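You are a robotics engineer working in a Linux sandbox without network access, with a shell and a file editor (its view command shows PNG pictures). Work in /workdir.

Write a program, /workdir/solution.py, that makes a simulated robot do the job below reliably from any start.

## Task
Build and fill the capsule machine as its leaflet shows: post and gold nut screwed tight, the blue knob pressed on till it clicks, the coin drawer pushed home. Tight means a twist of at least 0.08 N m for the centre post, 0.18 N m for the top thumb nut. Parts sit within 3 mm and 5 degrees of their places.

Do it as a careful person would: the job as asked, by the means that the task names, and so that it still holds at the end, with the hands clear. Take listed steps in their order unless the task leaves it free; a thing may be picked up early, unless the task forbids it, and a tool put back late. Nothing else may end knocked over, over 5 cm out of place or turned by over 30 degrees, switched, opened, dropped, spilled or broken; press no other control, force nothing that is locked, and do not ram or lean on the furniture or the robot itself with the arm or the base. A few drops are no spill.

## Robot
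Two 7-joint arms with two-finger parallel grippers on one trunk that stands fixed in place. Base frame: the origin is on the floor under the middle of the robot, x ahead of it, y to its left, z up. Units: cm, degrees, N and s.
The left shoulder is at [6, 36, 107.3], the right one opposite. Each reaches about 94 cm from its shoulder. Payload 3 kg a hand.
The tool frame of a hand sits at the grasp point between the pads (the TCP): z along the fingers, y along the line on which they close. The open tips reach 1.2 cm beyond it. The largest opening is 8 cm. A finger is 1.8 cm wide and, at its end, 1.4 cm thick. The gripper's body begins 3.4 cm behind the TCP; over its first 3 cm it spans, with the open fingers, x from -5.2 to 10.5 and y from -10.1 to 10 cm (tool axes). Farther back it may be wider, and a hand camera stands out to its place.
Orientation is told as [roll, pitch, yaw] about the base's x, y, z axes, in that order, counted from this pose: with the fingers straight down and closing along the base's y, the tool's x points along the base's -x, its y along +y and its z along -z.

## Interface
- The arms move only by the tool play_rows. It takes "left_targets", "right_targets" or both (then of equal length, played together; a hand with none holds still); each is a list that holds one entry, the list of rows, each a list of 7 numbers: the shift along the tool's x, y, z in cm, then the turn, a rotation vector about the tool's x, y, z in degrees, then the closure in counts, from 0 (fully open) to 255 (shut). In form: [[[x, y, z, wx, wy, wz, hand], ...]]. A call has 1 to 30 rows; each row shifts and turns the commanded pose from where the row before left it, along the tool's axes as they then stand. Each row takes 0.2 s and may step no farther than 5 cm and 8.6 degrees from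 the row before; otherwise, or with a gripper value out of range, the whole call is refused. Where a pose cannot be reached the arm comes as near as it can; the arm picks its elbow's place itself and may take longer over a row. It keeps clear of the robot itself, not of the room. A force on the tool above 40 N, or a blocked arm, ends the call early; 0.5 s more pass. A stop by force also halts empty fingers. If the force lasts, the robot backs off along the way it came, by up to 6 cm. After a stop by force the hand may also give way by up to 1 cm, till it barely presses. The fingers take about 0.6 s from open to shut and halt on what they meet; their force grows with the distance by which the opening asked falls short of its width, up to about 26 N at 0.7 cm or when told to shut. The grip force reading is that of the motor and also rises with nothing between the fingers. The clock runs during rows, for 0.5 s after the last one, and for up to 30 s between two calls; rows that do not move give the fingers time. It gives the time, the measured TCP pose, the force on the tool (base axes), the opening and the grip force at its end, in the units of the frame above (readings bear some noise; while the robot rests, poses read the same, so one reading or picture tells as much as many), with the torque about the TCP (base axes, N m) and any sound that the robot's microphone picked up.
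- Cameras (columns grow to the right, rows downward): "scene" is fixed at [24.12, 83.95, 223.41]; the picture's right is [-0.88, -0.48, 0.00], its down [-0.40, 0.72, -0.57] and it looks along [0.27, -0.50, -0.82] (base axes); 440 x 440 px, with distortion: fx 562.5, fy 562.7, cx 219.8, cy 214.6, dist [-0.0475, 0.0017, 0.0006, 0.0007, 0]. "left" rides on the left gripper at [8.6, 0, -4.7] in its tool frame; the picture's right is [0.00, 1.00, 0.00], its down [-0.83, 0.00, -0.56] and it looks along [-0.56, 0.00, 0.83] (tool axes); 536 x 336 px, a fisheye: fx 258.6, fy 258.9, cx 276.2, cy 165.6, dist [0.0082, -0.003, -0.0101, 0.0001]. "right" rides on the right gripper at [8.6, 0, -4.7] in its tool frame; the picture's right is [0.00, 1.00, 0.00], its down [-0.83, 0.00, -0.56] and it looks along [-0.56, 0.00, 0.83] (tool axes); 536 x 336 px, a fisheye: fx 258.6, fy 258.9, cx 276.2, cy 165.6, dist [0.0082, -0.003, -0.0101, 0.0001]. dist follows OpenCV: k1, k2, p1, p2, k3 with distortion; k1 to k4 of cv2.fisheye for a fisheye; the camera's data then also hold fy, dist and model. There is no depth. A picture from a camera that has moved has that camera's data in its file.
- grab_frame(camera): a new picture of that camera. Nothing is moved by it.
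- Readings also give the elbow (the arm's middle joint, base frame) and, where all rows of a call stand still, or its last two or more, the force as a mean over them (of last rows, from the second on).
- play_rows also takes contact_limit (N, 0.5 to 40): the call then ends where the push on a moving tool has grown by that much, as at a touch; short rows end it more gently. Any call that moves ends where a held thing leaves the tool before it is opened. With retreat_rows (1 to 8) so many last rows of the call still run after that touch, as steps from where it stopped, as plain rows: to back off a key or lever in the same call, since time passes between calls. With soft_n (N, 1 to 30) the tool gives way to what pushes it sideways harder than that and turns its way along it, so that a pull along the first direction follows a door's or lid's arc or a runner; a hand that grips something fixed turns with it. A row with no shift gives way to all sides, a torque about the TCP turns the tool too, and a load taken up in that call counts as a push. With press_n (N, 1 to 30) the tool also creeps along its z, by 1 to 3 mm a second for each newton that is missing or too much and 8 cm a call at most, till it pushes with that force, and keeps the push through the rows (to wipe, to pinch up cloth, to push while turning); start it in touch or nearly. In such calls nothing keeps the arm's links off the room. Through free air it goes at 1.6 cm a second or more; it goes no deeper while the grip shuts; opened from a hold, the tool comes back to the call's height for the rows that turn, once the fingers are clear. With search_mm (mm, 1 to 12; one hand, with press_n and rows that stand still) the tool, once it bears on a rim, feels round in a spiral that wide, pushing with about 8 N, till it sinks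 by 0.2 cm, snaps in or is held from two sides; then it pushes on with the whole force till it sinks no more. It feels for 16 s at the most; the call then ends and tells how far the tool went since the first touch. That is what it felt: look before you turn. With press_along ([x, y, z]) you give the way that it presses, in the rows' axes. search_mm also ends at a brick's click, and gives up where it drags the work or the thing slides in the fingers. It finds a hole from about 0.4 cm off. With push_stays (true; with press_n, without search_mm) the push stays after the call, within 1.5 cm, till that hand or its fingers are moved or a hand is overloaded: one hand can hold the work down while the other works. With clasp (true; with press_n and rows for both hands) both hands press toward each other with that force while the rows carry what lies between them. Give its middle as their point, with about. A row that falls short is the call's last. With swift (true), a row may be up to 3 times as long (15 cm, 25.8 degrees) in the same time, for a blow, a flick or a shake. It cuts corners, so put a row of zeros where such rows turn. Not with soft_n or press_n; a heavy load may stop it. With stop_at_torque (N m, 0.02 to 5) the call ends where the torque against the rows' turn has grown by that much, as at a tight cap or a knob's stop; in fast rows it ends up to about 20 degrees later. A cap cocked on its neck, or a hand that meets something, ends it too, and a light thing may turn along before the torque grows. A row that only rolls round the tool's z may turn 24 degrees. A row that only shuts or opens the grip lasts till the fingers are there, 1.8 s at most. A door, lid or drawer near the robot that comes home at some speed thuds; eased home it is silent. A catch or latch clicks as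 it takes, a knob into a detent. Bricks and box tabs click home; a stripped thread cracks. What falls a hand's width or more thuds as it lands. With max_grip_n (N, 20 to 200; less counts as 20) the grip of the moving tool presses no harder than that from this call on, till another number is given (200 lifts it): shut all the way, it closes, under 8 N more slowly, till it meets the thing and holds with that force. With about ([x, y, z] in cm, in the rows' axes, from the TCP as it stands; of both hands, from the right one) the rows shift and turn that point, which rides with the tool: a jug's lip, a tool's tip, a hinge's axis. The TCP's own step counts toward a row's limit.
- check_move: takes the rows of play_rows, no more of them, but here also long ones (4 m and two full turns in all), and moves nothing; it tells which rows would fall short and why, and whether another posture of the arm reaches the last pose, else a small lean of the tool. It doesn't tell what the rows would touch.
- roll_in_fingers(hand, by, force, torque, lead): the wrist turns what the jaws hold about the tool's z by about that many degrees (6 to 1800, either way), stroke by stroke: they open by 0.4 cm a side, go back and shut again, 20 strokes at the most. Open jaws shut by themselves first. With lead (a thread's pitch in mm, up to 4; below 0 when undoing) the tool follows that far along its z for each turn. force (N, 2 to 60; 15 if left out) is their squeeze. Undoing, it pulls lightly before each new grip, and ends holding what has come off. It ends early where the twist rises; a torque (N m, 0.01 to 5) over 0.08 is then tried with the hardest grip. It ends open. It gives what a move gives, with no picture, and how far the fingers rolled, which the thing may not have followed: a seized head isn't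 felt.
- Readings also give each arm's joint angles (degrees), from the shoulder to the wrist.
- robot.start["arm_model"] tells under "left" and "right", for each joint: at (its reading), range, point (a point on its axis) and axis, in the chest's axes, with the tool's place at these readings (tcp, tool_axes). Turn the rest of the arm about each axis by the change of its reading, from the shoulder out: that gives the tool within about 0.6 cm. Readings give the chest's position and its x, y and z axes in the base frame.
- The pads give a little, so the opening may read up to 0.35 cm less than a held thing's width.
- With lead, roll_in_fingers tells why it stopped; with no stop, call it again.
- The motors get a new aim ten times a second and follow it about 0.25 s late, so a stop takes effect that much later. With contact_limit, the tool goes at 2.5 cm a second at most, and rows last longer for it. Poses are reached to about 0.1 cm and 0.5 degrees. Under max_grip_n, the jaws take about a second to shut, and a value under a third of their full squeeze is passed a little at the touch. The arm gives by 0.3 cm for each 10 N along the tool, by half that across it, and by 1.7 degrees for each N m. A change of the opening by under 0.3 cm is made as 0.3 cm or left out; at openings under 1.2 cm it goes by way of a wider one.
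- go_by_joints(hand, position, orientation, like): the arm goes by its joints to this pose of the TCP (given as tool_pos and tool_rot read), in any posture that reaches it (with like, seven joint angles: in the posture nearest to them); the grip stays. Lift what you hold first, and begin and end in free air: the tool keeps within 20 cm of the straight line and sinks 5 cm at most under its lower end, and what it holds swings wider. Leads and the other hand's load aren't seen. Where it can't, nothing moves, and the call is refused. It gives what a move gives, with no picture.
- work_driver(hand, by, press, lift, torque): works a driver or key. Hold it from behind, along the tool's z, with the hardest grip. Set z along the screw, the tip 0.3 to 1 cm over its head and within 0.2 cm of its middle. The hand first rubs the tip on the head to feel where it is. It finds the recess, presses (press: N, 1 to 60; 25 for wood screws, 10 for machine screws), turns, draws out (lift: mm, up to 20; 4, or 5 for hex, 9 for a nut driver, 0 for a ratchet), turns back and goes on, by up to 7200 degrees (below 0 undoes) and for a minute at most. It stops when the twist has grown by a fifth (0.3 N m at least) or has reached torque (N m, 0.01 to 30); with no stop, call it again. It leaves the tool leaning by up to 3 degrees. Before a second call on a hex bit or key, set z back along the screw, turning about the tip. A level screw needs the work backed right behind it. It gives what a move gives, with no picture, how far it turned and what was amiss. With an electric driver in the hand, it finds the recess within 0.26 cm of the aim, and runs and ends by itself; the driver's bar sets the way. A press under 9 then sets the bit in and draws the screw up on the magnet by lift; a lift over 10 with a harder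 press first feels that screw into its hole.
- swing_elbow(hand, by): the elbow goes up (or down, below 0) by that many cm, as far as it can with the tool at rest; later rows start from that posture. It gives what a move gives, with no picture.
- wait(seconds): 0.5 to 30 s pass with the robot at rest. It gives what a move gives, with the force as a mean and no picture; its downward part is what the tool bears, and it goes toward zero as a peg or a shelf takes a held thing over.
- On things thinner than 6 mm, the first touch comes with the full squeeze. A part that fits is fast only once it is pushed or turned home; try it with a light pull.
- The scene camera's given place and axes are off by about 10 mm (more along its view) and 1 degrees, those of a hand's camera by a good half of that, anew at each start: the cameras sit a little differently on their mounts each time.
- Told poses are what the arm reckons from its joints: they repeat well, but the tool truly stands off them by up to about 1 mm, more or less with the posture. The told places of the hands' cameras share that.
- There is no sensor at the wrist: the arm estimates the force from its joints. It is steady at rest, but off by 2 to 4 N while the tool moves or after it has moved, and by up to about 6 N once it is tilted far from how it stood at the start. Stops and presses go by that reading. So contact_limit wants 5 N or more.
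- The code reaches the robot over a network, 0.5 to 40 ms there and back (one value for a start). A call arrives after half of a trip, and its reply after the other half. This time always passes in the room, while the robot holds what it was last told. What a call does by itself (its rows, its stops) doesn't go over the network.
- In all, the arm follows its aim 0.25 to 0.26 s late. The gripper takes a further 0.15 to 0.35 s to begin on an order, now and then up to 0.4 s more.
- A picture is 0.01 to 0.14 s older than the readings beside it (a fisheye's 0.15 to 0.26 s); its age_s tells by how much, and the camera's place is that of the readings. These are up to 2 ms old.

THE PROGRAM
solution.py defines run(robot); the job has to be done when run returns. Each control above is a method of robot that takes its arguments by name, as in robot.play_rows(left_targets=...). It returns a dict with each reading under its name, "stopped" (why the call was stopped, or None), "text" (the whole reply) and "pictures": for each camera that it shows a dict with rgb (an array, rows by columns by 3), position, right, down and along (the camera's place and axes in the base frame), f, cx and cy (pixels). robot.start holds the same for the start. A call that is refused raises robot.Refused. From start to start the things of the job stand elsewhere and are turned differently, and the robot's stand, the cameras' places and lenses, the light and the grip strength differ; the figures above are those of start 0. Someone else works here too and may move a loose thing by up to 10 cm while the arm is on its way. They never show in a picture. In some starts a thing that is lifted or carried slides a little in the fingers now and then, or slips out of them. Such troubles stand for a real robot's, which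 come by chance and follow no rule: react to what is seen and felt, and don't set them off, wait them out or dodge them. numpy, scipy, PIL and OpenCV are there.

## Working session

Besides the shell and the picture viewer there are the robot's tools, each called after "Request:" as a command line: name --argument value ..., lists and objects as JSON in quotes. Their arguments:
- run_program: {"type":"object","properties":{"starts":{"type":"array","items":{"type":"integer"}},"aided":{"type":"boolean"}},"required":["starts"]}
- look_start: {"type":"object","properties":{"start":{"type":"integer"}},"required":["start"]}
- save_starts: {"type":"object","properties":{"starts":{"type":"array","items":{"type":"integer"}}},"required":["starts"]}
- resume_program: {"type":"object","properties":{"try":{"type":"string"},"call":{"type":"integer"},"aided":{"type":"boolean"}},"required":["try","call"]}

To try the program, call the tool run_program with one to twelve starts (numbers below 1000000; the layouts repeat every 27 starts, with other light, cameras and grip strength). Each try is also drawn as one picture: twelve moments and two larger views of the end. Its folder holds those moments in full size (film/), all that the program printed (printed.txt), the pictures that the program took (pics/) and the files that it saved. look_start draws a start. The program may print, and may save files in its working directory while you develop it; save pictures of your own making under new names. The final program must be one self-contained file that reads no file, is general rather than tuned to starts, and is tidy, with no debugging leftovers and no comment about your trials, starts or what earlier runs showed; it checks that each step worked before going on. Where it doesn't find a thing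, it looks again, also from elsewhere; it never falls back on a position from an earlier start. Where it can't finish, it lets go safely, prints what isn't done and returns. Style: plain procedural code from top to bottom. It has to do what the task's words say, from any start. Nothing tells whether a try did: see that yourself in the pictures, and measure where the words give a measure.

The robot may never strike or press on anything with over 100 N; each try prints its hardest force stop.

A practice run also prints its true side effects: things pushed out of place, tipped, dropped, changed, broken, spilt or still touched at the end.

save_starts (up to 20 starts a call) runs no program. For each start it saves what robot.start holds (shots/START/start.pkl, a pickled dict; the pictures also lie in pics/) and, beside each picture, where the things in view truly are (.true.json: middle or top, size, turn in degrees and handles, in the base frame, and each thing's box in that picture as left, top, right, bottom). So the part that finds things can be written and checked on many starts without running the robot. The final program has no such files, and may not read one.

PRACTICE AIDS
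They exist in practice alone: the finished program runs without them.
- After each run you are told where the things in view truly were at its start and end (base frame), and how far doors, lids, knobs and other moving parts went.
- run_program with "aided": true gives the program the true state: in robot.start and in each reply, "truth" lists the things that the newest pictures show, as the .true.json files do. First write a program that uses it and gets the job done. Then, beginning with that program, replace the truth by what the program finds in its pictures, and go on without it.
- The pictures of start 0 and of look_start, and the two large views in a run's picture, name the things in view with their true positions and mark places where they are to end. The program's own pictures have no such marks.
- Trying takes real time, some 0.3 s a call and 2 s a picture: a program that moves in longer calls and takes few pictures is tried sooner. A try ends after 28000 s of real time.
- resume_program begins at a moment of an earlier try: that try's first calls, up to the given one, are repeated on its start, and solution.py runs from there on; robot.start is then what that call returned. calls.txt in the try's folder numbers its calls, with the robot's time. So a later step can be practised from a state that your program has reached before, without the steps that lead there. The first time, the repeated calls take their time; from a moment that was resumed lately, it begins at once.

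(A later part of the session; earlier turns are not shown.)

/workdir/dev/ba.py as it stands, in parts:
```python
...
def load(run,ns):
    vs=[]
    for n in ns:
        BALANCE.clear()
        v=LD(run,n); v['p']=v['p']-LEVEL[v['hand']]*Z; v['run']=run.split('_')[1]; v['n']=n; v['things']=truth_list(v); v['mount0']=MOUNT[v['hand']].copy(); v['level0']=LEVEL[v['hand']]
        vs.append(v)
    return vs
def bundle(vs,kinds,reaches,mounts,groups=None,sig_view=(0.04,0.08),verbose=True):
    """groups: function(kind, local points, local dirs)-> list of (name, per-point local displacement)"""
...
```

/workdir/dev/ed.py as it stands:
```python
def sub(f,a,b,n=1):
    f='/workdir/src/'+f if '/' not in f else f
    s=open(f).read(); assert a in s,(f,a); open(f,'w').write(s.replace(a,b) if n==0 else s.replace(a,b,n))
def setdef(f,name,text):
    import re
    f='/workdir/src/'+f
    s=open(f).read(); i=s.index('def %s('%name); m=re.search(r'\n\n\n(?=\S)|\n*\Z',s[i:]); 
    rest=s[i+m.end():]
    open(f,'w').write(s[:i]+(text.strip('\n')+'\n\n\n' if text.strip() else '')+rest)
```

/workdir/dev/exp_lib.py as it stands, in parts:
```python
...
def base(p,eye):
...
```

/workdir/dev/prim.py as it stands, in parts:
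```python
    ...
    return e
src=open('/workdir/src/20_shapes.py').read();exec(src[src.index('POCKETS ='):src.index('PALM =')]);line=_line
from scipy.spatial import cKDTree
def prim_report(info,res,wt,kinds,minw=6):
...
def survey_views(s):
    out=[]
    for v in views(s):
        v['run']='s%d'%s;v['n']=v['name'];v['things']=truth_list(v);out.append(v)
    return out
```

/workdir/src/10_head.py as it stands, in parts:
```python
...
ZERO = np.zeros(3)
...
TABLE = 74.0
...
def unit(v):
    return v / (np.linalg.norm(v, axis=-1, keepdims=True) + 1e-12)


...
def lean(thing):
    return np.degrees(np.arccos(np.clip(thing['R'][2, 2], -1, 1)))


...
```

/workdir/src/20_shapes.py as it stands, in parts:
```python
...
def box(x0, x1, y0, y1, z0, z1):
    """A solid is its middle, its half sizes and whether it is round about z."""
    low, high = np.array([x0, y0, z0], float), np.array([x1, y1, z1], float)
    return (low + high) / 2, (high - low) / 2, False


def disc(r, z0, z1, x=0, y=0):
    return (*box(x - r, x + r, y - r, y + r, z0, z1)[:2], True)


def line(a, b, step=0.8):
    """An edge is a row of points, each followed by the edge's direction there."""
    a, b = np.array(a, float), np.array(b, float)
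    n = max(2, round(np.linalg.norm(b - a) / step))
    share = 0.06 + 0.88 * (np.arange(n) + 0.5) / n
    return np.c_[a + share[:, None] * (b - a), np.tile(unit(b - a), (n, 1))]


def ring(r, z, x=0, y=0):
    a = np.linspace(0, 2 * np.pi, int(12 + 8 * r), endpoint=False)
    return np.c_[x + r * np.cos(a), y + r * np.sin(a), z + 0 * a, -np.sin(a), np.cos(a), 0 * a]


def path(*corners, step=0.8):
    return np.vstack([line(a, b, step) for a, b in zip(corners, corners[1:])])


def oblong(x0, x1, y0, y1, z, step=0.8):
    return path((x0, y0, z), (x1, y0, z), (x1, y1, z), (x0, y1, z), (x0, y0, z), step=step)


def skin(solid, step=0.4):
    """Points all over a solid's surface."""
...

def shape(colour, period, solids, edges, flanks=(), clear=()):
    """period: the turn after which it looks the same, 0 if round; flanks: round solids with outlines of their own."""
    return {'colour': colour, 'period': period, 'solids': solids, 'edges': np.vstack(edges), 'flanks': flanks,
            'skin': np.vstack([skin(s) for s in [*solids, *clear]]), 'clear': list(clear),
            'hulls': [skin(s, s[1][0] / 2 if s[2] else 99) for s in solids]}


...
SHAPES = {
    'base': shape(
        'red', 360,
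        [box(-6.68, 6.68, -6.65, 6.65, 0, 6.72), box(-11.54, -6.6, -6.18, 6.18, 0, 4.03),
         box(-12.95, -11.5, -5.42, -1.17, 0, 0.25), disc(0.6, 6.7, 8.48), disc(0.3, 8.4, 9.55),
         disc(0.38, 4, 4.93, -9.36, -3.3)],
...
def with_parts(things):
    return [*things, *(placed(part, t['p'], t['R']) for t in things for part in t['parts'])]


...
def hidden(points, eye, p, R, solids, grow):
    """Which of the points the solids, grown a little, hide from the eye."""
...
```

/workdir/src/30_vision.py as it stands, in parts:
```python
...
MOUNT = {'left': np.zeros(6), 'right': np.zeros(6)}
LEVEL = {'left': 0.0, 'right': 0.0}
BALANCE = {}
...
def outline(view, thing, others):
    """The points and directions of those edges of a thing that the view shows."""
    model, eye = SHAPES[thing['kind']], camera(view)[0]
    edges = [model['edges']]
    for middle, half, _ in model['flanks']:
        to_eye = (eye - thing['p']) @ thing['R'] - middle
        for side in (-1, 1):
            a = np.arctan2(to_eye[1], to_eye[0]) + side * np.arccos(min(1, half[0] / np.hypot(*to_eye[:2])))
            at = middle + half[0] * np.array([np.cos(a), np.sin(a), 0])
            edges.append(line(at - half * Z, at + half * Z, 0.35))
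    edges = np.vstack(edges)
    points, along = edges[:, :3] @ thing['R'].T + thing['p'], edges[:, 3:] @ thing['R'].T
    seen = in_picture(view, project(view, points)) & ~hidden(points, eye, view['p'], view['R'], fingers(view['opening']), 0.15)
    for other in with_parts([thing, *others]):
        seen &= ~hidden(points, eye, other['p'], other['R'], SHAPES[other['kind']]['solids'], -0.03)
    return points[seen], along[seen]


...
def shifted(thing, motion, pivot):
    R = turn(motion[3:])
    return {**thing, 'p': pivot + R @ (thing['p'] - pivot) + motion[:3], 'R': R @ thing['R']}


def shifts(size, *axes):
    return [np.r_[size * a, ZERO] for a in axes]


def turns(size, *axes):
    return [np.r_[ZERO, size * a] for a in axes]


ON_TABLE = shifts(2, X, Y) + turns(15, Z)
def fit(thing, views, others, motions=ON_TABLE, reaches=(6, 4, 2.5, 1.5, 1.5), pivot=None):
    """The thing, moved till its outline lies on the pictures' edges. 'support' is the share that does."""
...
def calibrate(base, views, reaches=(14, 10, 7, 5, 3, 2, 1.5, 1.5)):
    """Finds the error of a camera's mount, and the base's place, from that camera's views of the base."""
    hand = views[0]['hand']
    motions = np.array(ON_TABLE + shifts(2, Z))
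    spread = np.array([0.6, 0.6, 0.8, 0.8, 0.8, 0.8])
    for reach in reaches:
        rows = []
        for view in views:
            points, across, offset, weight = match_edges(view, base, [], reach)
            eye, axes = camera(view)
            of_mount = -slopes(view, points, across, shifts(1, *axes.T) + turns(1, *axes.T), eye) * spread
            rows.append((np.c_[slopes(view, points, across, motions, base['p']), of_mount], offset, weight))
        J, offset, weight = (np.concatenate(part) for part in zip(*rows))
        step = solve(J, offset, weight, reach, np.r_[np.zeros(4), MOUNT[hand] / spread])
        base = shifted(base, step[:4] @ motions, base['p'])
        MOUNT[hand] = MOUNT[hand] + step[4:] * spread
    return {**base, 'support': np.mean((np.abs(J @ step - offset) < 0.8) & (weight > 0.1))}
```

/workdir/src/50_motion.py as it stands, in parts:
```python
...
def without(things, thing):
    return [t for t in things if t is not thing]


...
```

```bash
cd /workdir; cat > /tmp/b3.py <<'EOF'
exec(open('/workdir/dev/prim.py').read())
vs=load('016_start1',range(1,72))+load('017_start1',range(1,11))+load('016_start12',range(1,30))
m={(v['run'],v['hand']):v['mount0'] for v in vs}
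M=pickle.load(open('/workdir/dev/mounts.pkl','rb'))
for s in range(2,12):
    BALANCE.clear();LEVEL.update(left=0,right=0)
    vs+=survey_views(s)
    for h in M[s]: m[('s%d'%s,h)]=M[s][h]
kinds=[k for k in SHAPES]
P,info,res,wt=bundle(vs,kinds,(4,2.5,2,2),m)
prim_report(info,res,wt,sys.argv[1:] or kinds)
print({k[1:]:P[k][2].round(2).item() for k in P if k[0]=='l'})
EOF
time python3 /tmp/b3.py
```

```text
4 171285 med 0.279
2.5 171278 med 0.251
2 171225 med 0.246
2 171241 med 0.245
base line * -6.65 6.72  d [-0.01 -0.03] n 3317 w 0.86 agree 0.86
base line 6.68 * 6.72  d [ 0.   -0.04] n 2900 w 0.99 agree 0.94
base line * 6.65 6.72  d [ 0.02 -0.05] n 3093 w 0.94 agree 0.90
base line -6.68 * 6.72  d [ 0.02 -0.06] n 3286 w 0.94 agree 0.80
base ring 6.0 6.72  d [0.   0.01] n 10965 w 0.91 agree 0.86
base ring 0.38 4.93 off  d [-0.01 -0.01] n 2899 w 1.00 agree 0.82
base line * -6.65 0.0  d [-0.01  0.05] n 1113 w 0.80 agree 0.95
base line * -6.18 4.03  d [-0.01 -0.03] n 1145 w 0.97 agree 0.95
base line -11.54 * 4.03  d [-0.03 -0.05] n 2944 w 0.87 agree 0.86
base line * 6.18 4.03  d [ 0.   -0.04] n 1147 w 0.96 agree 0.97
base line * -6.18 0.0  d [0.   0.02] n 405 w 0.84 agree 0.95
base line -11.54 -6.18 *  d [ 0.02 -0.  ] n 656 w 0.91 agree 0.86
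base line -11.54 * 0.0  d [-0.01  0.09] n 968 w 0.91 agree 0.93
base line -11.54 6.18 *  d [ 0.01 -0.01] n 721 w 0.91 agree 0.88
base line * -5.42 0.25  d [0.01 0.1 ] n 269 w 0.98 agree 0.84
base line -12.95 * 0.25  d [-0.01  0.02] n 768 w 1.00 agree 0.89
base line * -1.17 0.25  d [ 0.03 -0.06] n 265 w 0.97 agree 0.95
base line -11.54 -5.4 *  d [-0.03 -0.  ] n 333 w 0.89 agree 0.92
base line -11.54 * 2.45  d [-0.02  0.02] n 547 w 0.95 agree 0.95
base line -11.54 -1.17 *  d [-0.03  0.  ] n 326 w 0.84 agree 0.89
base line * 1.33 4.03  d [0.   0.02] n 989 w 1.00 agree 1.00
base line -7.0 * 4.03  d [-0.01 -0.04] n 718 w 0.86 agree 0.69
base line * 5.3 4.03  d [-0.02  0.01] n 969 w 1.00 agree 1.00
base line -10.74 * 4.03  d [-0.    0.01] n 1018 w 1.00 agree 1.00
base line -6.7 -5.5 *  d [ 0.   -0.01] n 392 w 1.00 agree 0.93
base line -6.7 * 6.4  d [ 0.02 -0.01] n 1976 w 0.98 agree 0.94
base line -6.7 5.5 *  d [-0.    0.04] n 394 w 0.99 agree 0.91
base line -6.7 * 4.37  d [-0.01  0.01] n 1834 w 1.00 agree 0.99
base flank 0.6 7.6  d [-0.01 -0.  ] n 1620 w 0.85 agree 0.69
base flank 0.3 9.15  d [-0.01 -0.  ] n 682 w 0.95 agree 0.58
base flank 0.38 4.5  d [-0.04  0.  ] n 776 w 0.92 agree 0.52
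base line * 6.65 0.0  d [0.02 0.09] n 1444 w 0.85 agree 0.93
base line * 6.18 0.0  d [0.   0.08] n 520 w 0.87 agree 0.97
base line 6.68 * 0.0  d [0.01 0.08] n 71 w 0.67 agree 0.93
wheel ring 5.3 0  d [-0.02  0.11] n 3488 w 0.81 agree 0.67
wheel ring 5.3 1.2  d [-0.   -0.02] n 9747 w 0.99 agree 0.96
wheel ring 1.2 2.5  d [-0.05  0.02] n 3831 w 0.91 agree 0.90
wheel ring 0.62 2.5  d [-0.03  0.02] n 2869 w 0.99 agree 0.93
wheel ring 1.5 1.2 off  d [0.01 0.  ] n 16577 w 0.99 agree 0.92
wheel flank 1.2 1.85  d [-0.07 -0.  ] n 1443 w 0.85 agree 0.68
capsule ring 1.4 0  d [-0.05  0.1 ] n 6513 w 0.96 agree 0.84
capsule ring 1.4 1.25  d [-0.01 -0.  ] n 13598 w 0.97 agree 0.89
capsule flank 1.4 0.62  d [-0.02 -0.  ] n 4427 w 0.98 agree 0.81
holder line 2.2 * 0.0  d [-0.01  0.02] n 73 w 0.60 agree 0.78
holder line 2.2 * 2.0  d [-0.02 -0.01] n 267 w 0.92 agree 0.94
holder line * 2.2 2.0  d [-0.02  0.  ] n 330 w 0.98 agree 0.99
holder line 2.2 2.2 *  d [-0.01 -0.02] n 33 w 0.92 agree 0.73
holder line * -2.2 2.0  d [ 0.02 -0.03] n 340 w 0.97 agree 0.99
holder line -2.2 * 2.0  d [ 0.   -0.04] n 368 w 0.97 agree 0.99
holder line -2.2 -2.2 *  d [0.05 0.03] n 100 w 0.77 agree 0.79
holder line 2.2 -2.2 *  d [0.   0.04] n 80 w 0.74 agree 0.78
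holder line * -2.2 0.0  d [0.04 0.01] n 303 w 0.74 agree 0.84
holder line -2.2 * 0.0  d [ 0.06 -0.01] n 297 w 0.79 agree 0.96
holder line -2.2 2.2 *  d [ 0.05 -0.02] n 86 w 0.86 agree 0.94
holder line * 2.2 0.0  d [-0.03 -0.  ] n 28 w 0.87 agree 0.57
post ring 0.3 8.9  d [-0.06 -0.02] n 724 w 0.83 agree 0.58
post flank 0.8 2.0  d [-0.  0.] n 1088 w 0.82 agree 0.74
post flank 0.3 6.6  d [-0.01  0.  ] n 1465 w 0.89 agree 0.69
post ring 0.8 0  d [-0.02 -0.02] n 226 w 0.42 agree 0.48
tube ring 5.8 7.2  d [0.01 0.01] n 5810 w 0.97 agree 0.86
tube ring 5.5 7.2  d [-0.    0.01] n 5631 w 0.98 agree 0.83
lid ring 6.0 0.8  d [-0.01 -0.01] n 4010 w 0.98 agree 0.62
lid ring 6.0 1.15  d [ 0.   -0.03] n 9061 w 0.99 agree 0.97
lid ring 1.3 3.9  d [-0.01  0.03] n 3215 w 0.65 agree 0.71
lid ring 0.38 3.9  d [-0.03  0.04] n 2175 w 1.00 agree 0.95
lid flank 1.3 3.05  d [-0.03  0.  ] n 1505 w 0.71 agree 0.80
nut ring 1.47 0.05  d [-0.02  0.02] n 2079 w 0.95 agree 0.92
nut ring 1.28 1.8  d [ 0.06 -0.09] n 4015 w 0.98 agree 0.59
nut flank 1.47 0.8  d [0. 0.] n 1398 w 0.98 agree 0.81
knob ring 1.55 0.2  d [-0.01 -0.09] n 753 w 0.95 agree 0.86
knob ring 1.33 1.8  d [0.02 0.01] n 1204 w 0.90 agree 0.40
knob flank 1.55 0.9  d [0.01 0.  ] n 448 w 0.97 agree 0.93
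drawer line * -2.03 0.0  d [0.01 0.01] n 904 w 0.95 agree 0.89
drawer line -1.2 * 0.0  d [0.05 0.01] n 225 w 0.79 agree 0.70
drawer line * -2.03 1.85  d [ 0.   -0.01] n 1114 w 1.00 agree 0.98
drawer line 3.7 * 1.85  d [-0.01  0.  ] n 942 w 0.99 agree 0.94
drawer line * 2.03 1.85  d [ 0.01 -0.15] n 1089 w 1.00 agree 0.78
drawer line -1.2 * 1.85  d [0.01 0.01] n 831 w 0.93 agree 0.75
drawer line * -1.73 1.85  d [0.04 0.07] n 893 w 1.00 agree 0.90
drawer line 3.3 * 1.85  d [-0.21  0.05] n 816 w 0.94 agree 0.93
drawer line * 1.73 1.85  d [-0.04  0.03] n 882 w 1.00 agree 0.98
drawer line -0.9 * 1.85  d [0.03 0.01] n 734 w 1.00 agree 0.97
drawer line * -0.57 1.7  d [0.01 0.08] n 496 w 0.99 agree 0.96
drawer line -3.6 * 1.7  d [-0.05  0.01] n 188 w 0.96 agree 0.81
drawer line * 0.57 1.7  d [-0.03  0.1 ] n 493 w 1.00 agree 0.96
drawer line 3.7 * 0.0  d [-0.02 -0.03] n 400 w 0.88 agree 0.81
drawer line * 2.03 0.0  d [-0.02  0.01] n 159 w 0.94 agree 0.83
{('start1', 'right'): 0.07, ('start1', 'left'): 0.01, ('start12', 'right'): -0.02, ('start12', 'left'): -0.02, ('s2', 'left'): 0.04, ('s2', 'right'): 0.02, ('s3', 'left'): 0.0, ('s3', 'right'): -0.05, ('s4', 'left'): 0.03, ('s4', 'right'): 0.04, ('s5', 'left'): -0.09, ('s5', 'right'): -0.03, ('s6', 'left'): 0.04, ('s6', 'right'): -0.02, ('s7', 'left'): 0.03, ('s7', 'right'): 0.03, ('s8', 'left'): 0.0, ('s8', 'right'): 0.0, ('s9', 'left'): -0.03, ('s9', 'right'): -0.01, ('s10', 'left'): -0.09, ('s10', 'right'): -0.02, ('s11', 'left'): -0.08, ('s11', 'right'): -0.08}
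real	0m33.375s
user	0m32.747s
sys	0m0.941s
```

```bash
cd /workdir; python3 - <<'EOF'
f='/workdir/src/20_shapes.py'
s=open(f).read()
a=s.index("def shape(");b=s.index("PALM =")
s=s[:a]+'''def shape(colour, period, solids, edges, flanks=(), clear=(), smooth=False):
    """period: the turn after which it looks the same, 0 if round; flanks: round solids with outlines of their own;
    smooth: its edges show only against the background."""
    return {'colour': colour, 'period': period, 'solids': solids, 'edges': np.vstack(edges), 'flanks': flanks,
            'skin': np.vstack([skin(s) for s in [*solids, *clear]]), 'clear': list(clear), 'smooth': smooth,
            'hulls': [skin(s, s[1][0] / 2 if s[2] else 99) for s in solids]}


POCKETS = [(2.4, 2.4), (2.4, -2.4), (-2.4, 2.4), (-2.4, -2.4)]
PIN = (-9.36, -3.3)
SHAPES = {
    'base': shape(
        'red', 360,
        [box(-6.67, 6.67, -6.66, 6.66, 0.07, 6.68), box(-11.56, -6.6, -6.18, 6.18, 0.07, 4.0),
         box(-12.95, -11.5, -5.42, -1.16, 0.07, 0.26), disc(0.59, 6.6, 8.48), disc(0.29, 8.4, 9.55),
         disc(0.35, 4, 4.92, *PIN)],
        [oblong(-6.67, 6.67, -6.66, 6.66, 6.68), ring(6.0, 6.73), ring(0.37, 4.92, *PIN),
         path((-6.67, -6.66, 0.07), (6.67, -6.66, 0.07), (6.67, 6.66, 0.07), (-6.67, 6.66, 0.07)),
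         path((-6.7, -6.18, 4.0), (-11.56, -6.18, 4.0), (-11.56, 6.18, 4.0), (-6.7, 6.18, 4.0)),
         path((-6.7, -6.18, 0.07), (-11.56, -6.18, 0.07), (-11.56, -6.18, 4.0)),
         path((-11.56, -1.1, 0.07), (-11.56, 6.18, 0.07), (-11.56, 6.18, 4.0)),
         line((-11.56, 6.18, 0.07), (-6.7, 6.18, 0.07)),
         path((-11.56, -5.42, 0.26), (-12.95, -5.42, 0.26), (-12.95, -1.16, 0.26), (-11.56, -1.16, 0.26)),
         path((-11.57, -5.4, 0.4), (-11.57, -5.4, 2.47), (-11.57, -1.17, 2.47), (-11.57, -1.17, 0.4)),
         path((-7.0, 1.33, 4.04), (-10.74, 1.33, 4.04), (-10.74, 5.28, 4.04), (-7.0, 5.28, 4.04)),
         path(*[(-6.69, y, z) for y, z in ((-5.5, 4.38), (-5.5, 6.39), (5.5, 6.39), (5.5, 4.38), (-5.5, 4.38))])],
        [disc(0.59, 6.8, 8.4), disc(0.29, 8.8, 9.5), disc(0.35, 4.1, 4.9, *PIN)]),
    'wheel': shape(
        'grey', 90, [disc(5.29, 0.1, 1.19), disc(1.14, 1.1, 2.51)],
        [ring(5.29, 0.1), ring(5.29, 1.19), ring(1.15, 2.51), ring(0.59, 2.51)] + [ring(1.5, 1.2, *p) for p in POCKETS],
        [disc(1.14, 1.2, 2.5)]),
    'capsule': shape(
        'yellow', 0, [disc(1.37, 0.1, 1.25)], [ring(1.35, 0.1), ring(1.39, 1.25)], [disc(1.38, 0.15, 1.25)],
        [disc(1.33, 1.2, 2.8), disc(1.0, 2.7, 3.5)]),
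    'holder': shape(
        'wood', 90, [box(-2.17, 2.17, -2.17, 2.17, 0, 1.99)],
        [oblong(-2.17, 2.17, -2.17, 2.17, z, 0.6) for z in (0, 1.99)]
        + [line((x, y, 0), (x, y, 2)) for x in (-2.17, 2.17) for y in (-2.17, 2.17)]),
    'post': shape(
        'grey', 0, [disc(0.8, 0, 4.1), disc(0.27, 4.0, 8.88)], [ring(0.79, 0), ring(0.25, 8.88)],
        [disc(0.8, 0.1, 3.9), disc(0.29, 4.4, 8.8)]),
    'tube': shape(None, 0, [], [ring(5.8, 7.2), ring(5.5, 7.2)], clear=[disc(5.8, 0, 7.2)]),
    'lid': shape(
        'red', 0, [disc(6.0, 0.8, 1.12), disc(5.4, 0, 0.9), disc(3.4, 1.1, 1.7), disc(1.28, 1.1, 3.92)],
        [ring(6.0, 0.8), ring(6.0, 1.12), ring(1.29, 3.92), ring(0.35, 3.93)], [disc(1.28, 2.2, 3.9)]),
    'nut': shape(
        'yellow', 0, [disc(1.46, 0.06, 1.55), disc(1.28, 0.06, 1.8)],
        [ring(1.46, 0.06), ring(1.46, 1.55), ring(1.28, 1.8)], [disc(1.47, 0.1, 1.5)], smooth=True),
    'knob': shape(
        'blue', 0, [disc(1.54, 0.11, 1.55), disc(1.33, 0.11, 1.8)],
        [ring(1.54, 0.11), ring(1.54, 1.55), ring(1.33, 1.8)], [disc(1.56, 0.25, 1.5)], smooth=True),
    'drawer': shape(
        'green', 360, [box(-1.18, 3.7, -2.03, 2.03, 0, 1.85), box(-3.65, -1.1, -0.55, 0.55, 0.3, 1.8)],
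        [oblong(-1.18, 3.7, -2.03, 2.03, z, 0.5) for z in (0, 1.85)]
        + [oblong(-0.87, 3.1, -1.7, 1.7, 1.85, 0.5),
           path((-1.2, -0.55, 1.8), (-3.65, -0.55, 1.8), (-3.65, 0.55, 1.8), (-1.2, 0.55, 1.8), step=0.5)]),
}
'''+s[b:]
open(f,'w').write(s)
exec(open('/workdir/dev/ed.py').read())
sub('/workdir/src/30_vision.py',"""    for other in with_parts([thing, *others]):
        seen &=""","""    if model['smooth']:
        seen &= ~hidden(points, 2 * points - eye, thing['p'], thing['R'], model['solids'], -0.03)
    for other in with_parts([thing, *others]):
        seen &=""")
EOF
python3 /tmp/b3.py | awk '{gsub(/[][]/," ");for(i=1;i<=NF;i++) if($i=="d"){a=$(i+1);b=$(i+2); if(a*a+b*b>0.0012||$1=="nut"||$1=="knob") print; next}; print}'
```

```text
4 167821 med 0.207
2.5 167760 med 0.192
2 167857 med 0.19
2 167871 med 0.19
base line * -5.42 0.26  d  0.02 0.1   n 268 w 0.99 agree 0.83
base line * -1.16 0.26  d   0.02 -0.07  n 263 w 0.98 agree 0.94
base line -6.69 5.5 *  d  -0.01  0.04  n 394 w 0.98 agree 0.92
base line 6.67 * 0.07  d  0.02 0.05  n 68 w 0.66 agree 0.99
holder line -2.17 * 1.99  d  -0.02 -0.03  n 368 w 0.97 agree 0.98
holder line -2.17 * 0.0  d   0.04 -0.03  n 297 w 0.79 agree 0.97
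nut ring 1.46 0.06  d  -0.01  0.02  n 2084 w 0.95 agree 0.93
nut ring 1.46 1.55  d  -0.02  0.02  n 1905 w 0.99 agree 0.82
nut ring 1.28 1.8  d   0.01 -0.04  n 1442 w 1.00 agree 0.78
nut flank 1.47 0.8  d  0. 0.  n 1402 w 0.98 agree 0.81
knob ring 1.54 0.11  d   0.   -0.03  n 755 w 0.95 agree 0.93
knob ring 1.54 1.55  d   0.01 -0.02  n 679 w 0.98 agree 0.96
knob flank 1.56 0.88  d  0. 0.  n 448 w 0.97 agree 0.98
knob ring 1.33 1.8  d   0.02 -0.    n 232 w 0.98 agree 0.91
drawer line -1.18 * 0.0  d   0.04 -0.01  n 226 w 0.79 agree 0.75
drawer line * 2.03 1.85  d   0.   -0.14  n 1090 w 1.00 agree 0.80
drawer line * -1.7 1.85  d  0.01 0.07  n 891 w 1.00 agree 0.95
drawer line 3.1 * 1.85  d  -0.    0.04  n 811 w 1.00 agree 0.99
drawer line -3.65 * 1.8  d   0.01 -0.07  n 186 w 0.96 agree 0.83
drawer line 3.7 * 0.0  d  -0.02 -0.03  n 397 w 0.87 agree 0.82
{('start1', 'right'): 0.06, ('start1', 'left'): 0.02, ('start12', 'right'): -0.01, ('start12', 'left'): -0.04, ('s2', 'left'): 0.03, ('s2', 'right'): 0.02, ('s3', 'left'): -0.0, ('s3', 'right'): -0.06, ('s4', 'left'): 0.03, ('s4', 'right'): 0.03, ('s5', 'left'): -0.09, ('s5', 'right'): -0.03, ('s6', 'left'): 0.04, ('s6', 'right'): -0.02, ('s7', 'left'): 0.03, ('s7', 'right'): 0.03, ('s8', 'left'): -0.0, ('s8', 'right'): -0.0, ('s9', 'left'): -0.04, ('s9', 'right'): -0.02, ('s10', 'left'): -0.1, ('s10', 'right'): -0.01, ('s11', 'left'): -0.09, ('s11', 'right'): -0.08}
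```

```bash
cd /workdir; python3 - <<'EOF'
exec(open('/workdir/dev/ed.py').read())
f='/workdir/src/20_shapes.py'
sub(f,"[disc(1.46, 0.06, 1.55), disc(1.28, 0.06, 1.8)]","[disc(1.45, 0.07, 1.56), disc(1.29, 0.07, 1.77)]")
sub(f,"[ring(1.46, 0.06), ring(1.46, 1.55), ring(1.28, 1.8)]","[ring(1.45, 0.07), ring(1.45, 1.56), ring(1.29, 1.77)]")
sub(f,"[disc(1.54, 0.11, 1.55), disc(1.33, 0.11, 1.8)]","[disc(1.55, 0.09, 1.54), disc(1.35, 0.09, 1.8)]")
sub(f,"[ring(1.54, 0.11), ring(1.54, 1.55), ring(1.33, 1.8)]","[ring(1.54, 0.09), ring(1.55, 1.54), ring(1.35, 1.8)]")
sub(f,"oblong(-0.87, 3.1, -1.7, 1.7, 1.85, 0.5)","oblong(-0.87, 3.1, -1.7, 1.7, 1.88, 0.5)")
EOF
cat > /tmp/b4.py <<'EOF'
exec(open('/workdir/dev/ba.py').read())
vs=load('016_start1',range(1,72))+load('017_start1',range(1,11))
m={(v['run'],v['hand']):v['mount0'] for v in vs}
P,info,res,wt=bundle(vs,list(SHAPES),(4,2.5,2,2),m,verbose=False)
print({k[2]:P[k] for k in P if k[0]=='m'})
for h,sl in (('right',slice(0,7)),('left',slice(7,15))):
    MOUNT[h]=m['start1',h].copy();b=[t for t in vs[sl][0]['things'] if t['kind']=='base'][0]
    b=calibrate(b,vs[sl],(5,3,2,1.5,1.5,1.5));LEVEL[h]=74-b['p'][2];print(h,MOUNT[h],LEVEL[h])
for v in vs: v['p']=v['p']+LEVEL[v['hand']]*Z
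def T(v,k,near):
    t=min((t for t in v['ths'] if t['kind']==k),key=lambda t:np.linalg.norm(t['p']-near))
    # truth in the told frame of this view
    Q=v['R']@v['fit']['R'].T
    return {**t,'p':v['p']+Q@(t['p']-v['fit']['p']),'R':Q@t['R']},without(v['ths'],t)
pickle.dump((vs,MOUNT,LEVEL),open('/tmp/ba2.pkl','wb'))
def E(f,t,v): 
    x=unit(v['R'][:,0]*(X+Y));return np.array([(f['p']-t['p'])@x,(f['p']-t['p'])@v['R'][:,1],(f['p']-t['p'])[2]])
for n,k in ((18,'wheel'),(23,'capsule'),(28,'capsule'),(34,'capsule'),(40,'capsule'),(45,'post'),(53,'tube'),(59,'lid'),(64,'nut'),(73,'knob'),(78,'drawer')):
    a,b,c=vs[n-1:n+2];t,o=T(b,k,b['p']);s=shifted(t,np.r_[.2,-.1,0,0,0,0],t['p'])
    Zf=ON_TABLE+shifts(0.03,Z);Zg=ON_TABLE+shifts(0.3,Z)
    t2,o2=T(c,k,c['p'])
    print(k.ljust(8),'hov',E(fit(s,[a],o),t,b)[:2],'hovZ',E(fit(s,[a],o,Zg),t,b),'clo',E(fit(s,[b],o),t,b)[:2],'cloZ',E(fit(s,[b],o,Zg),t,b),'bothZ',E(fit(s,[a,b],o,Zg),t,b),'shutZ',E(fit(t2,[c],o2,Zg),t2,c))
for n in (21,26,31,37,43,48,56,57,62,67,76,81):
    v=vs[n-1];t,o=T(v,'base',v['p']);f=fit(t,[v],o);g=fit(t,[v],o,ON_TABLE+shifts(.3,Z))
    at=lambda f:{'p':f['p']+f['R']@[*PIN,0]} if n>70 else f
    print(n,'base',E(at(f),at(t),v)[:2],'Z',E(at(g),at(t),v),'sup %.2f seen %d'%(g['support'],g['seen']))
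EOF
python3 /tmp/b4.py
```

```text
{'right': array([-0.64, -0.6 ,  0.83, -0.7 , -0.27,  0.39]), 'left': array([ 0.35, -0.25, -0.36, -0.38,  0.07,  0.57])}
right [-0.64 -0.59  0.89 -0.63 -0.25  0.41] 0.1474185542429609
left [ 0.32 -0.21 -0.36 -0.32  0.17  0.56] 0.04959378516412016
wheel    hov [-0.01 -0.03] hovZ [-0.01 -0.03 -0.  ] clo [-0.03 -0.01] cloZ [-0.03 -0.01  0.01] bothZ [-0.01 -0.03  0.01] shutZ [-0.02 -0.01  0.01]
capsule  hov [0.04 0.01] hovZ [0.06 0.01 0.03] clo [ 0.05 -0.01] cloZ [ 0.11 -0.02  0.04] bothZ [ 0.04  0.   -0.  ] shutZ [ 0.14 -0.02  0.08]
capsule  hov [ 0.06 -0.03] hovZ [ 0.06 -0.03  0.  ] clo [ 0.04 -0.  ] cloZ [ 0.08 -0.01  0.03] bothZ [ 0.07 -0.02  0.02] shutZ [0.12 0.01 0.06]
capsule  hov [0.01 0.01] hovZ [-0.01  0.01 -0.03] clo [ 0.04 -0.01] cloZ [ 0.04 -0.01 -0.  ] bothZ [-0.    0.   -0.03] shutZ [0.09 0.   0.04]
capsule  hov [ 0.02 -0.02] hovZ [ 0.07 -0.03  0.09] clo [ 0.05 -0.  ] cloZ [ 0.07 -0.01  0.01] bothZ [ 0.03 -0.01 -0.01] shutZ [ 0.12 -0.02  0.06]
post     hov [-0.03 -0.01] hovZ [-0.01 -0.01  0.02] clo [-0.06 -0.02] cloZ [-0.16 -0.02 -0.05] bothZ [-0.03 -0.02  0.  ] shutZ [-0.15  0.04 -0.06]
tube     hov [-0.01  0.  ] hovZ [-0.01  0.   -0.01] clo [-0.02 -0.01] cloZ [-0.02 -0.02  0.01] bothZ [-0.01 -0.01  0.  ] shutZ [-0.03 -0.02  0.02]
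lid      hov [0.02 0.01] hovZ [-0.   -0.   -0.06] clo [-0.01  0.01] cloZ [-0.04  0.01 -0.05] bothZ [-0.    0.   -0.04] shutZ [-0.03  0.   -0.05]
nut      hov [-0.08 -0.04] hovZ [-0.1  -0.04 -0.03] clo [-0.72  0.08] cloZ [-0.82  0.08 -0.05] bothZ [-0.05 -0.03  0.02] shutZ [ 0.01 -0.03  0.03]
knob     hov [-0.06 -0.02] hovZ [ 0.01 -0.01  0.06] clo [ 0.06 -0.01] cloZ [ 0.08 -0.01  0.02] bothZ [-0.03 -0.02  0.02] shutZ [0.13 0.01 0.03]
drawer   hov [-0.04 -0.04] hovZ [ 0.   -0.03  0.03] clo [-0.3  -0.04] cloZ [-0.24 -0.03  0.02] bothZ [ 0.   -0.03  0.03] shutZ [-0.67 -0.   -0.09]
21 base [-0.01  0.01] Z [-0.01  0.01  0.  ] sup 0.94 seen 116
26 base [ 0.03 -0.02] Z [ 0.02 -0.01 -0.06] sup 0.83 seen 212
31 base [-0.02  0.01] Z [-0.03  0.01 -0.05] sup 0.94 seen 122
37 base [-0.01 -0.01] Z [-0.01  0.02 -0.07] sup 0.87 seen 157
43 base [-0.03 -0.  ] Z [-0.02  0.01 -0.05] sup 0.95 seen 134
48 base [-0.01 -0.01] Z [-0.01 -0.01 -0.01] sup 0.93 seen 209
56 base [-0.01 -0.02] Z [-0.02 -0.04  0.06] sup 0.97 seen 102
57 base [-0.03 -0.01] Z [-0.03 -0.04  0.06] sup 0.85 seen 86
62 base [-0.    0.03] Z [-0.    0.03  0.02] sup 0.93 seen 109
67 base [0.03 0.  ] Z [0.03 0.   0.  ] sup 0.81 seen 74
76 base [-0.03 -0.01] Z [-0.01 -0.01  0.01] sup 0.86 seen 140
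81 base [-0.08  0.01] Z [-0.08  0.01 -0.  ] sup 0.93 seen 67
```

```bash
cd /workdir; awk '/== screw_post/,/== seat_part tube/' runs/016_start1/log.txt | grep -vE "refit|play" | cut -c1-260; grep -E "roll" runs/017_start1/log.txt | cut -c1-330 | sed -E "s/\[[^]]*\] F \[[^]]*\]//"; grep -n "tighten\|thread\|screw\|turned" runs/016_start1/printed.txt | head
```

```text
 374.8 #279 == screw_post
 384.7 #285    look 50 right [71.15 -2.1  93.99]
 389.7 #291     roll right {'by': 1300, 'force': 15, 'torque': 0.05, 'lead': 1} [71.04, -2.2, 89.82] F [0.2, 1.2, 0.2] M [-0.02, -0.07, -0.01] w 1.26 fingers rolled: 400.0 strokes: 10
 454.0 #292     roll right {'by': 900.0, 'force': 15, 'torque': 0.05, 'lead': 1} [71.13, -2.22, 89.69] F [0.0, 1.7, 0.8] M [-0.05, -0.08, 0.01] w 1.26 fingers rolled: 489.0 strokes: 11
 524.4 #293     roll right {'by': 411.0, 'force': 15, 'torque': 0.05, 'lead': 1} [71.14, -2.25, 89.65] F [0.7, 1.0, 2.3] M [-0.05, 0.03, -0.05] w 1.26 fingers rolled: 255.0 strokes: 4 stopped: the twist at the wrist rose to the torque asked for
 551.2 #294 == draw_base_near
 559.1 #301    look 51 right [70.98 -2.26 89.8 ]
 568.3 #310     twist -0.163 yaw 143.0 w 1.51 F [-1.3, 2.7, 1.4]
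 573.4 #316     twist -0.003 yaw 133.7 w 1.51 F [-1.6, -1.4, 0.6]
 577.5 #320     twist -0.013 yaw 133.7 w 2.52 F [-1.5, -1.2, 0.6]
 583.4 #326     twist -0.130 yaw 142.9 w 1.51 F [0.7, 1.3, -0.5]
 587.1 #330     twist 0.033 yaw 139.9 w 1.51 F [-3.1, -0.4, 0.8]
 591.0 #334     twist 0.030 yaw 139.9 w 2.52 F [-2.4, 0.7, 0.7]
 596.5 #340     twist -0.123 yaw 142.9 w 1.51 F [-0.9, 0.3, 0.1]
 601.0 #345     twist 0.047 yaw 137.0 w 1.51 F [2.2, -1.5, 0.0]
 604.9 #349     twist -0.017 yaw 137.0 w 2.52 F [-1.5, -0.4, 0.8]
 610.4 #355     twist -0.143 yaw 143.0 w 1.51 F [-1.1, 2.5, 2.3]
 614.8 #360     twist 0.010 yaw 137.2 w 1.53 F [1.1, 2.8, -0.1]
 618.9 #364     twist -0.187 yaw 136.7 w 2.52 F [0.5, 1.7, -0.1]
 620.0 #366    look 52 right [71.09 -2.34 85.72]
 620.0 #366   tight; base err [ 0.01  0.01 -0.02] dyaw 1
 621.3 #367 == seat_part tube
 948.9 #8     roll right {'by': 50, 'force': 60, 'torque': 0.15, 'lead': 1}  M [-0.04, -0.15, 0.04] w 4.45 fingers rolled: 0.0 strokes: 2 stopped: the twist at the wrist rose to the torque asked for
 962.1 #9     roll right {'by': 50, 'force': 60, 'torque': 0.19, 'lead': 1}  M [0.09, -0.12, 0.0] w 4.45 fingers rolled: 1.0 strokes: 2 stopped: the twist at the wrist rose to the torque asked for
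 975.0 #10     roll right {'by': 50, 'force': 60, 'torque': 0.22, 'lead': 1}  M [-0.05, -0.15, 0.0] w 4.45 fingers rolled: 2.0 strokes: 2 stopped: the twist at the wrist rose to the torque asked for
 987.8 #11     roll right {'by': 50, 'force': 60, 'torque': 0.25, 'lead': 1}  M [-0.01, -0.25, -0.03] w 4.45 fingers rolled: 2.0 strokes: 2 stopped: the twist at the wrist rose to the torque asked for
1000.7 #12     roll right {'by': 50, 'force': 60, 'torque': 0.28, 'lead': 1}  M [0.01, 0.12, -0.02] w 4.45 fingers rolled: 1.0 strokes: 2 stopped: the twist at the wrist rose to the torque asked for
1014.0 #13     roll right {'by': 50, 'force': 60, 'torque': 0.32, 'lead': 1}  M [-0.13, -0.21, -0.1] w 4.45 fingers rolled: 7.0 strokes: 2 stopped: the twist at the wrist rose to the torque asked for
1028.0 #14     roll right {'by': 50, 'force': 60, 'torque': 0.38, 'lead': 1}  M [-0.15, -0.26, -0.07] w 4.45 fingers rolled: 1.0 strokes: 2 stopped: the twist at the wrist rose to the torque asked for
```

```bash
cd /workdir; cat > /tmp/b5.py <<'EOF'
exec(open('/workdir/dev/ba.py').read())
vs,M,L=pickle.load(open('/tmp/ba2.pkl','rb'));MOUNT.update(M);LEVEL.update(L)
def T(v,k,near):
    t=min((t for t in v['ths'] if t['kind']==k),key=lambda t:np.linalg.norm(t['p']-near))
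    Q=v['R']@v['fit']['R'].T
    return {**t,'p':v['p']+Q@(t['p']-v['fit']['p']),'R':Q@t['R']},without(v['ths'],t)
def E(f,t,v): 
    x=unit(v['R'][:,0]*(X+Y));return np.array([(f['p']-t['p'])@x,(f['p']-t['p'])@v['R'][:,1],(f['p']-t['p'])[2]])
print('held')
for n,k in ((20,'wheel'),(21,'wheel'),(25,'capsule'),(26,'capsule'),(31,'capsule'),(37,'capsule'),(43,'capsule'),(47,'post'),(48,'post'),(55,'tube'),(56,'tube'),(57,'tube'),(61,'lid'),(62,'lid'),(66,'nut'),(67,'nut'),(75,'knob'),(76,'knob'),(80,'drawer'),(81,'drawer')):
    v=vs[n-1];t,o=T(v,k,v['p']);p,R=v['p'],v['R']
    a=fit(t,[v],o,shifts(0.02,Z,R[:,1]),(3,2,1.5),p)
    s=shifted(t,np.r_[0,0,.3,0,0,0],p)
    b=fit(s,[v],o,shifts(0.5,Z)+shifts(0.02,R[:,1]),(10,7,4,2.5,1.5,1.5),p)
    c=fit(b,[v],o,shifts(0.5,R[:,0],R[:,2])+turns(8,R[:,1])+shifts(0.02,R[:,1]),(4,2.5,1.5,1.5),p)
    print(n,k.ljust(8),a['seen'],'%.2f %.2f %.2f'%(a['support'],b['support'],c['support']),E(a,t,v),E(b,t,v),E(c,t,v),'%.0f'%lean(c))
print('seated')
for n,k in ((22,'wheel'),(27,'capsule'),(33,'capsule'),(39,'capsule'),(44,'capsule'),(49,'post'),(58,'tube'),(63,'lid'),(69,'nut'),(71,'nut')):
    v=vs[n-1];t,o=T(v,k,v['p']);p,R=v['p'],v['R']
    a=fit(t,[v],o,shifts(0.03,X,Y,Z),(3,2,1.5));b=fit(t,[v],o,shifts(0.5,X,Y,Z),(8,6,4,2.5,1.5,1.5));g=fit(T(v,'base',p)[0],[v],T(v,'base',p)[1])
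    print(n,k.ljust(8),a['seen'],'%.2f %.2f'%(a['support'],b['support']),E(a,t,v),E(b,t,v),'base %d %.2f'%(g['seen'],g['support']),E(g,T(v,'base',p)[0],v))
EOF
python3 /tmp/b5.py
```

```text
held
20 wheel    140 0.75 0.75 0.74 [ 0.   -0.01  0.02] [ 0.   -0.01  0.03] [-0.02 -0.01  0.01] 0
21 wheel    141 0.75 0.78 0.79 [-0.   -0.01  0.03] [ 0.   -0.01  0.03] [-0.01 -0.02  0.02] 0
25 capsule  27 0.89 0.89 0.93 [-0.    0.01 -0.01] [-0.    0.01 -0.02] [ 0.13 -0.    0.07] 0
26 capsule  27 0.96 1.00 0.96 [-0.   -0.   -0.03] [ 0.    0.   -0.03] [ 0.04 -0.   -0.01] 0
31 capsule  27 0.26 0.75 0.87 [ 0. -0. -0.] [-0.    0.   -0.07] [0.14 0.01 0.04] 0
37 capsule  26 0.81 0.78 0.77 [ 0.    0.   -0.02] [-0.   -0.   -0.03] [ 0.05 -0.    0.01] 0
43 capsule  28 0.86 0.79 0.79 [-0.    0.01 -0.02] [-0.    0.   -0.03] [0.11 0.01 0.03] 0
47 post     38 0.71 0.64 0.71 [ 0.    0.02 -0.  ] [0.   0.02 0.02] [-0.33  0.03  0.05] 3
48 post     55 0.73 0.65 0.67 [-0.   -0.01  0.01] [-0.   -0.01  0.02] [-0.03 -0.01  0.02] 0
55 tube     70 0.94 0.93 0.94 [ 0.   -0.   -0.02] [ 0.   -0.   -0.03] [-0.02 -0.02  0.01] 0
56 tube     69 0.87 0.87 0.87 [-0.    0.01 -0.01] [-0.    0.01 -0.02] [-0.01  0.01 -0.01] 0
57 tube     69 0.83 0.83 0.84 [-0.   -0.   -0.02] [ 0.    0.   -0.03] [ 0.01 -0.   -0.01] 0
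61 lid      90 0.83 0.82 0.84 [ 0.   -0.   -0.04] [ 0.   -0.   -0.04] [-0.03  0.   -0.05] 0
62 lid      90 0.77 0.25 0.51 [-0.    0.01 -0.04] [-0.    0.01  0.19] [-0.06  0.01  0.21] 2
66 nut      23 0.83 0.78 0.86 [ 0.   -0.    0.02] [ 0.   -0.    0.04] [-0.17 -0.   -0.01] 2
67 nut      23 0.70 0.74 0.78 [0.   0.   0.01] [-0.   -0.    0.02] [-0.02 -0.    0.05] 2
75 knob     26 0.73 0.44 0.78 [-0.   -0.01  0.  ] [-0.   -0.01  0.08] [ 0.09 -0.    0.04] 2
76 knob     25 0.76 0.58 0.86 [0.   0.   0.01] [-0.   -0.    0.03] [0.1  0.01 0.04] 1
80 drawer   14 0.57 0.71 0.71 [-0.    0.    0.01] [0.   0.   0.03] [0.03 0.   0.05] 1
81 drawer   14 0.64 0.71 0.62 [ 0.   -0.    0.01] [0.   0.   0.02] [ 0.29 -0.    0.11] 2
seated
22 wheel    186 0.87 0.88 [-0.02 -0.01  0.01] [-0.02 -0.01  0.01] base 205 0.90 [-0.01  0.    0.  ]
27 capsule  27 0.93 0.93 [ 0.01  0.   -0.01] [-0.02  0.   -0.04] base 245 0.78 [ 0.04 -0.02  0.  ]
33 capsule  27 0.81 0.59 [ 0.01  0.01 -0.01] [ 0.41 -0.06  0.53] base 122 0.75 [0.   0.02 0.  ]
39 capsule  27 0.74 0.67 [ 0.    0.01 -0.  ] [0.01 0.01 0.05] base 157 0.76 [0.04 0.01 0.  ]
44 capsule  25 0.80 0.76 [-0. -0. -0.] [-0.01 -0.   -0.01] base 135 0.76 [-0.02  0.    0.  ]
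49 post     72 0.79 0.81 [-0.01  0.    0.  ] [-0.05 -0.   -0.05] base 211 0.95 [-0.01 -0.    0.  ]
58 tube     86 0.91 0.91 [-0.03  0.   -0.  ] [-0.03  0.   -0.  ] base 108 0.94 [-0.   -0.02  0.  ]
63 lid      119 0.82 0.82 [-0.03  0.01 -0.05] [-0.04  0.02 -0.06] base 85 1.00 [-0.01  0.02  0.  ]
69 nut      38 0.84 0.84 [-0.01 -0.    0.02] [ 0.   -0.01  0.03] base 66 0.85 [0.02 0.   0.  ]
71 nut      40 0.90 0.85 [ 0.02  0.   -0.01] [ 0.06 -0.01  0.02] base 130 0.88 [0.   0.01 0.  ]
```

```bash
cd /workdir; cat dev/ed.py; grep -E "roll" runs/016_start1/log.txt | tail -n +4 | cut -c1-330 | sed -E "s/\[[^]]*\] F \[[^]]*\]//"; grep -hE "search" runs/016_start1/log.txt runs/017_start1/log.txt | cut -c1-420 | sed -E "s/ M \[[^]]*\]//" | head
```

```text
def sub(f,a,b,n=1):
    f='/workdir/src/'+f if '/' not in f else f
    s=open(f).read(); assert a in s,(f,a); open(f,'w').write(s.replace(a,b) if n==0 else s.replace(a,b,n))
def setdef(f,name,text):
    import re
    f='/workdir/src/'+f
    s=open(f).read(); i=s.index('def %s('%name); m=re.search(r'\n\n\n(?=\S)|\n*\Z',s[i:]); 
    rest=s[i+m.end():]
    open(f,'w').write(s[:i]+(text.strip('\n')+'\n\n\n' if text.strip() else '')+rest)
 768.1 #489     roll right {'by': 1800, 'force': 60, 'torque': 0.15, 'lead': 1}  M [-0.01, -0.08, -0.03] w 4.47 fingers rolled: 1000.0 strokes: 7
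 836.2 #490     roll right {'by': 1600.0, 'force': 60, 'torque': 0.15, 'lead': 1}  M [0.17, -0.24, -0.04] w 4.45 fingers rolled: 900.0 strokes: 6
 903.7 #491     roll right {'by': 700.0, 'force': 60, 'torque': 0.15, 'lead': 1}  M [0.14, -0.2, -0.07] w 4.45 fingers rolled: 261.0 strokes: 4 stopped: the twist at the wrist rose to the torque asked for
 146.4 #109     play left {'press_n': 6, 'search_mm': 3} [71.14, -2.35, 82.51] F [-1.4, -2.1, -0.7] w 2.16 left joints allow a turn about the tool's z of: [150.0, -210.0] the left tool went since the first touch: [-0.07, -0.17, -2.55] stopped in row 5 (left hand): it sank and bears again, or is held from two sides; the commanded pose is now th
 195.2 #140     play right {'press_n': 6, 'search_mm': 3} [68.43, -4.32, 82.6] F [-0.6, 0.6, 3.0] w 2.65 right joints allow a turn about the tool's z of: [150.0, -230.0] the right tool went since the first touch: [0.11, 0.12, -0.79] stopped in row 5 (right hand): it sank and bears again, or is held from two sides; the commanded pose is now t
 236.5 #176     play right {'press_n': 6, 'search_mm': 3} [73.45, -5.01, 82.67] F [-2.5, -2.9, 6.7] w 2.65 right joints allow a turn about the tool's z of: [70.0, -290.0] the right tool went since the first touch: [0.02, 0.2, -0.01]
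 328.2 #241     play right {'press_n': 6, 'search_mm': 3} [73.96, -0.1, 82.72] F [-2.3, -1.1, -0.1] w 2.62 right joints allow a turn about the tool's z of: [130.0, -220.0] the right tool went since the first touch: [0.01, -0.01, -0.6] stopped in row 5 (right hand): it sank and bears again, or is held from two sides; the commanded pose is now t
 368.0 #275     play left {'press_n': 6, 'search_mm': 3} [71.23, -1.99, 90.9] F [-2.0, 0.5, 0.0] w 0.53 left joints allow a turn about the tool's z of: [300.0, -50.0] the left tool went since the first touch: [0.09, 0.22, -0.68] stopped in row 5 (left hand): it sank and bears again, or is held from two sides; the commanded pose is now th
1080.6 #36     play left {'press_n': 6, 'search_mm': 3} [60.86, -3.86, 80.42] F [-2.1, -0.4, -0.1] w 3.04 the left tool went since the first touch: [0.25, 0.52, -0.19] stopped in row 5 (left hand): it sank and bears again, or is held from two sides; the commanded pose is now th
1094.0 #38     play left {'press_n': 6, 'search_mm': 3} [60.37, -3.4, 79.57] F [-2.7, 0.2, 0.7] w 3.04 the left tool went since the first touch: [-0.47, 0.49, -0.83] stopped in row 5 (left hand): it sank and bears again, or is held from two sides; the commanded pose is now th
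```

```bash
cd /workdir; python3 - <<'EOF'
exec(open('/workdir/dev/ed.py').read())
f='20_shapes.py'
sub(f,"int(12 + 8 * r)","int(16 + 12 * r)")
sub(f,"""           path((-1.2, -0.55, 1.8), (-3.65, -0.55, 1.8), (-3.65, 0.55, 1.8), (-1.2, 0.55, 1.8), step=0.5)]),""",
"""           path((-1.2, -0.55, 1.8), (-3.65, -0.55, 1.8), (-3.65, 0.55, 1.8), (-1.2, 0.55, 1.8), step=0.3),
           path((-3.65, -0.55, 1.8), (-3.65, -0.55, 0.3), (-3.65, 0.55, 0.3), (-3.65, 0.55, 1.8), step=0.3)]),""")
f='30_vision.py'
sub(f,"""    motions = np.array(ON_TABLE + shifts(2, Z))""","""    motions = np.array(ON_TABLE + shifts(0.03, Z))""")
sub(f,"np.r_[np.zeros(4), MOUNT[hand] / spread])","np.r_[ZERO, (base['p'][2] - TABLE) / 0.03, MOUNT[hand] / spread])")
EOF
python3 /tmp/b3.py drawer | grep -E "3.65|0.55"; python3 /tmp/b4.py | head -3
```

```text
drawer line * -0.55 1.8  d [-0.01 -0.  ] n 787 w 1.00 agree 0.96
drawer line -3.65 * 1.8  d [ 0.01 -0.05] n 373 w 0.96 agree 0.84
drawer line * 0.55 1.8  d [0.   0.02] n 779 w 0.99 agree 0.97
drawer line -3.65 -0.55 *  d [0.02 0.  ] n 449 w 0.97 agree 0.90
drawer line -3.65 * 0.3  d [ 0.   -0.08] n 174 w 0.94 agree 0.84
drawer line -3.65 0.55 *  d [ 0.03 -0.01] n 243 w 0.89 agree 0.77
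{'right': array([-0.64, -0.6 ,  0.83, -0.7 , -0.27,  0.39]), 'left': array([ 0.35, -0.24, -0.36, -0.38,  0.07,  0.57])}
right [-0.63 -0.58  0.84 -0.63 -0.27  0.42] 0.10590036191388208
left [ 0.31 -0.2  -0.38 -0.31  0.17  0.55] 0.035728784075161
```

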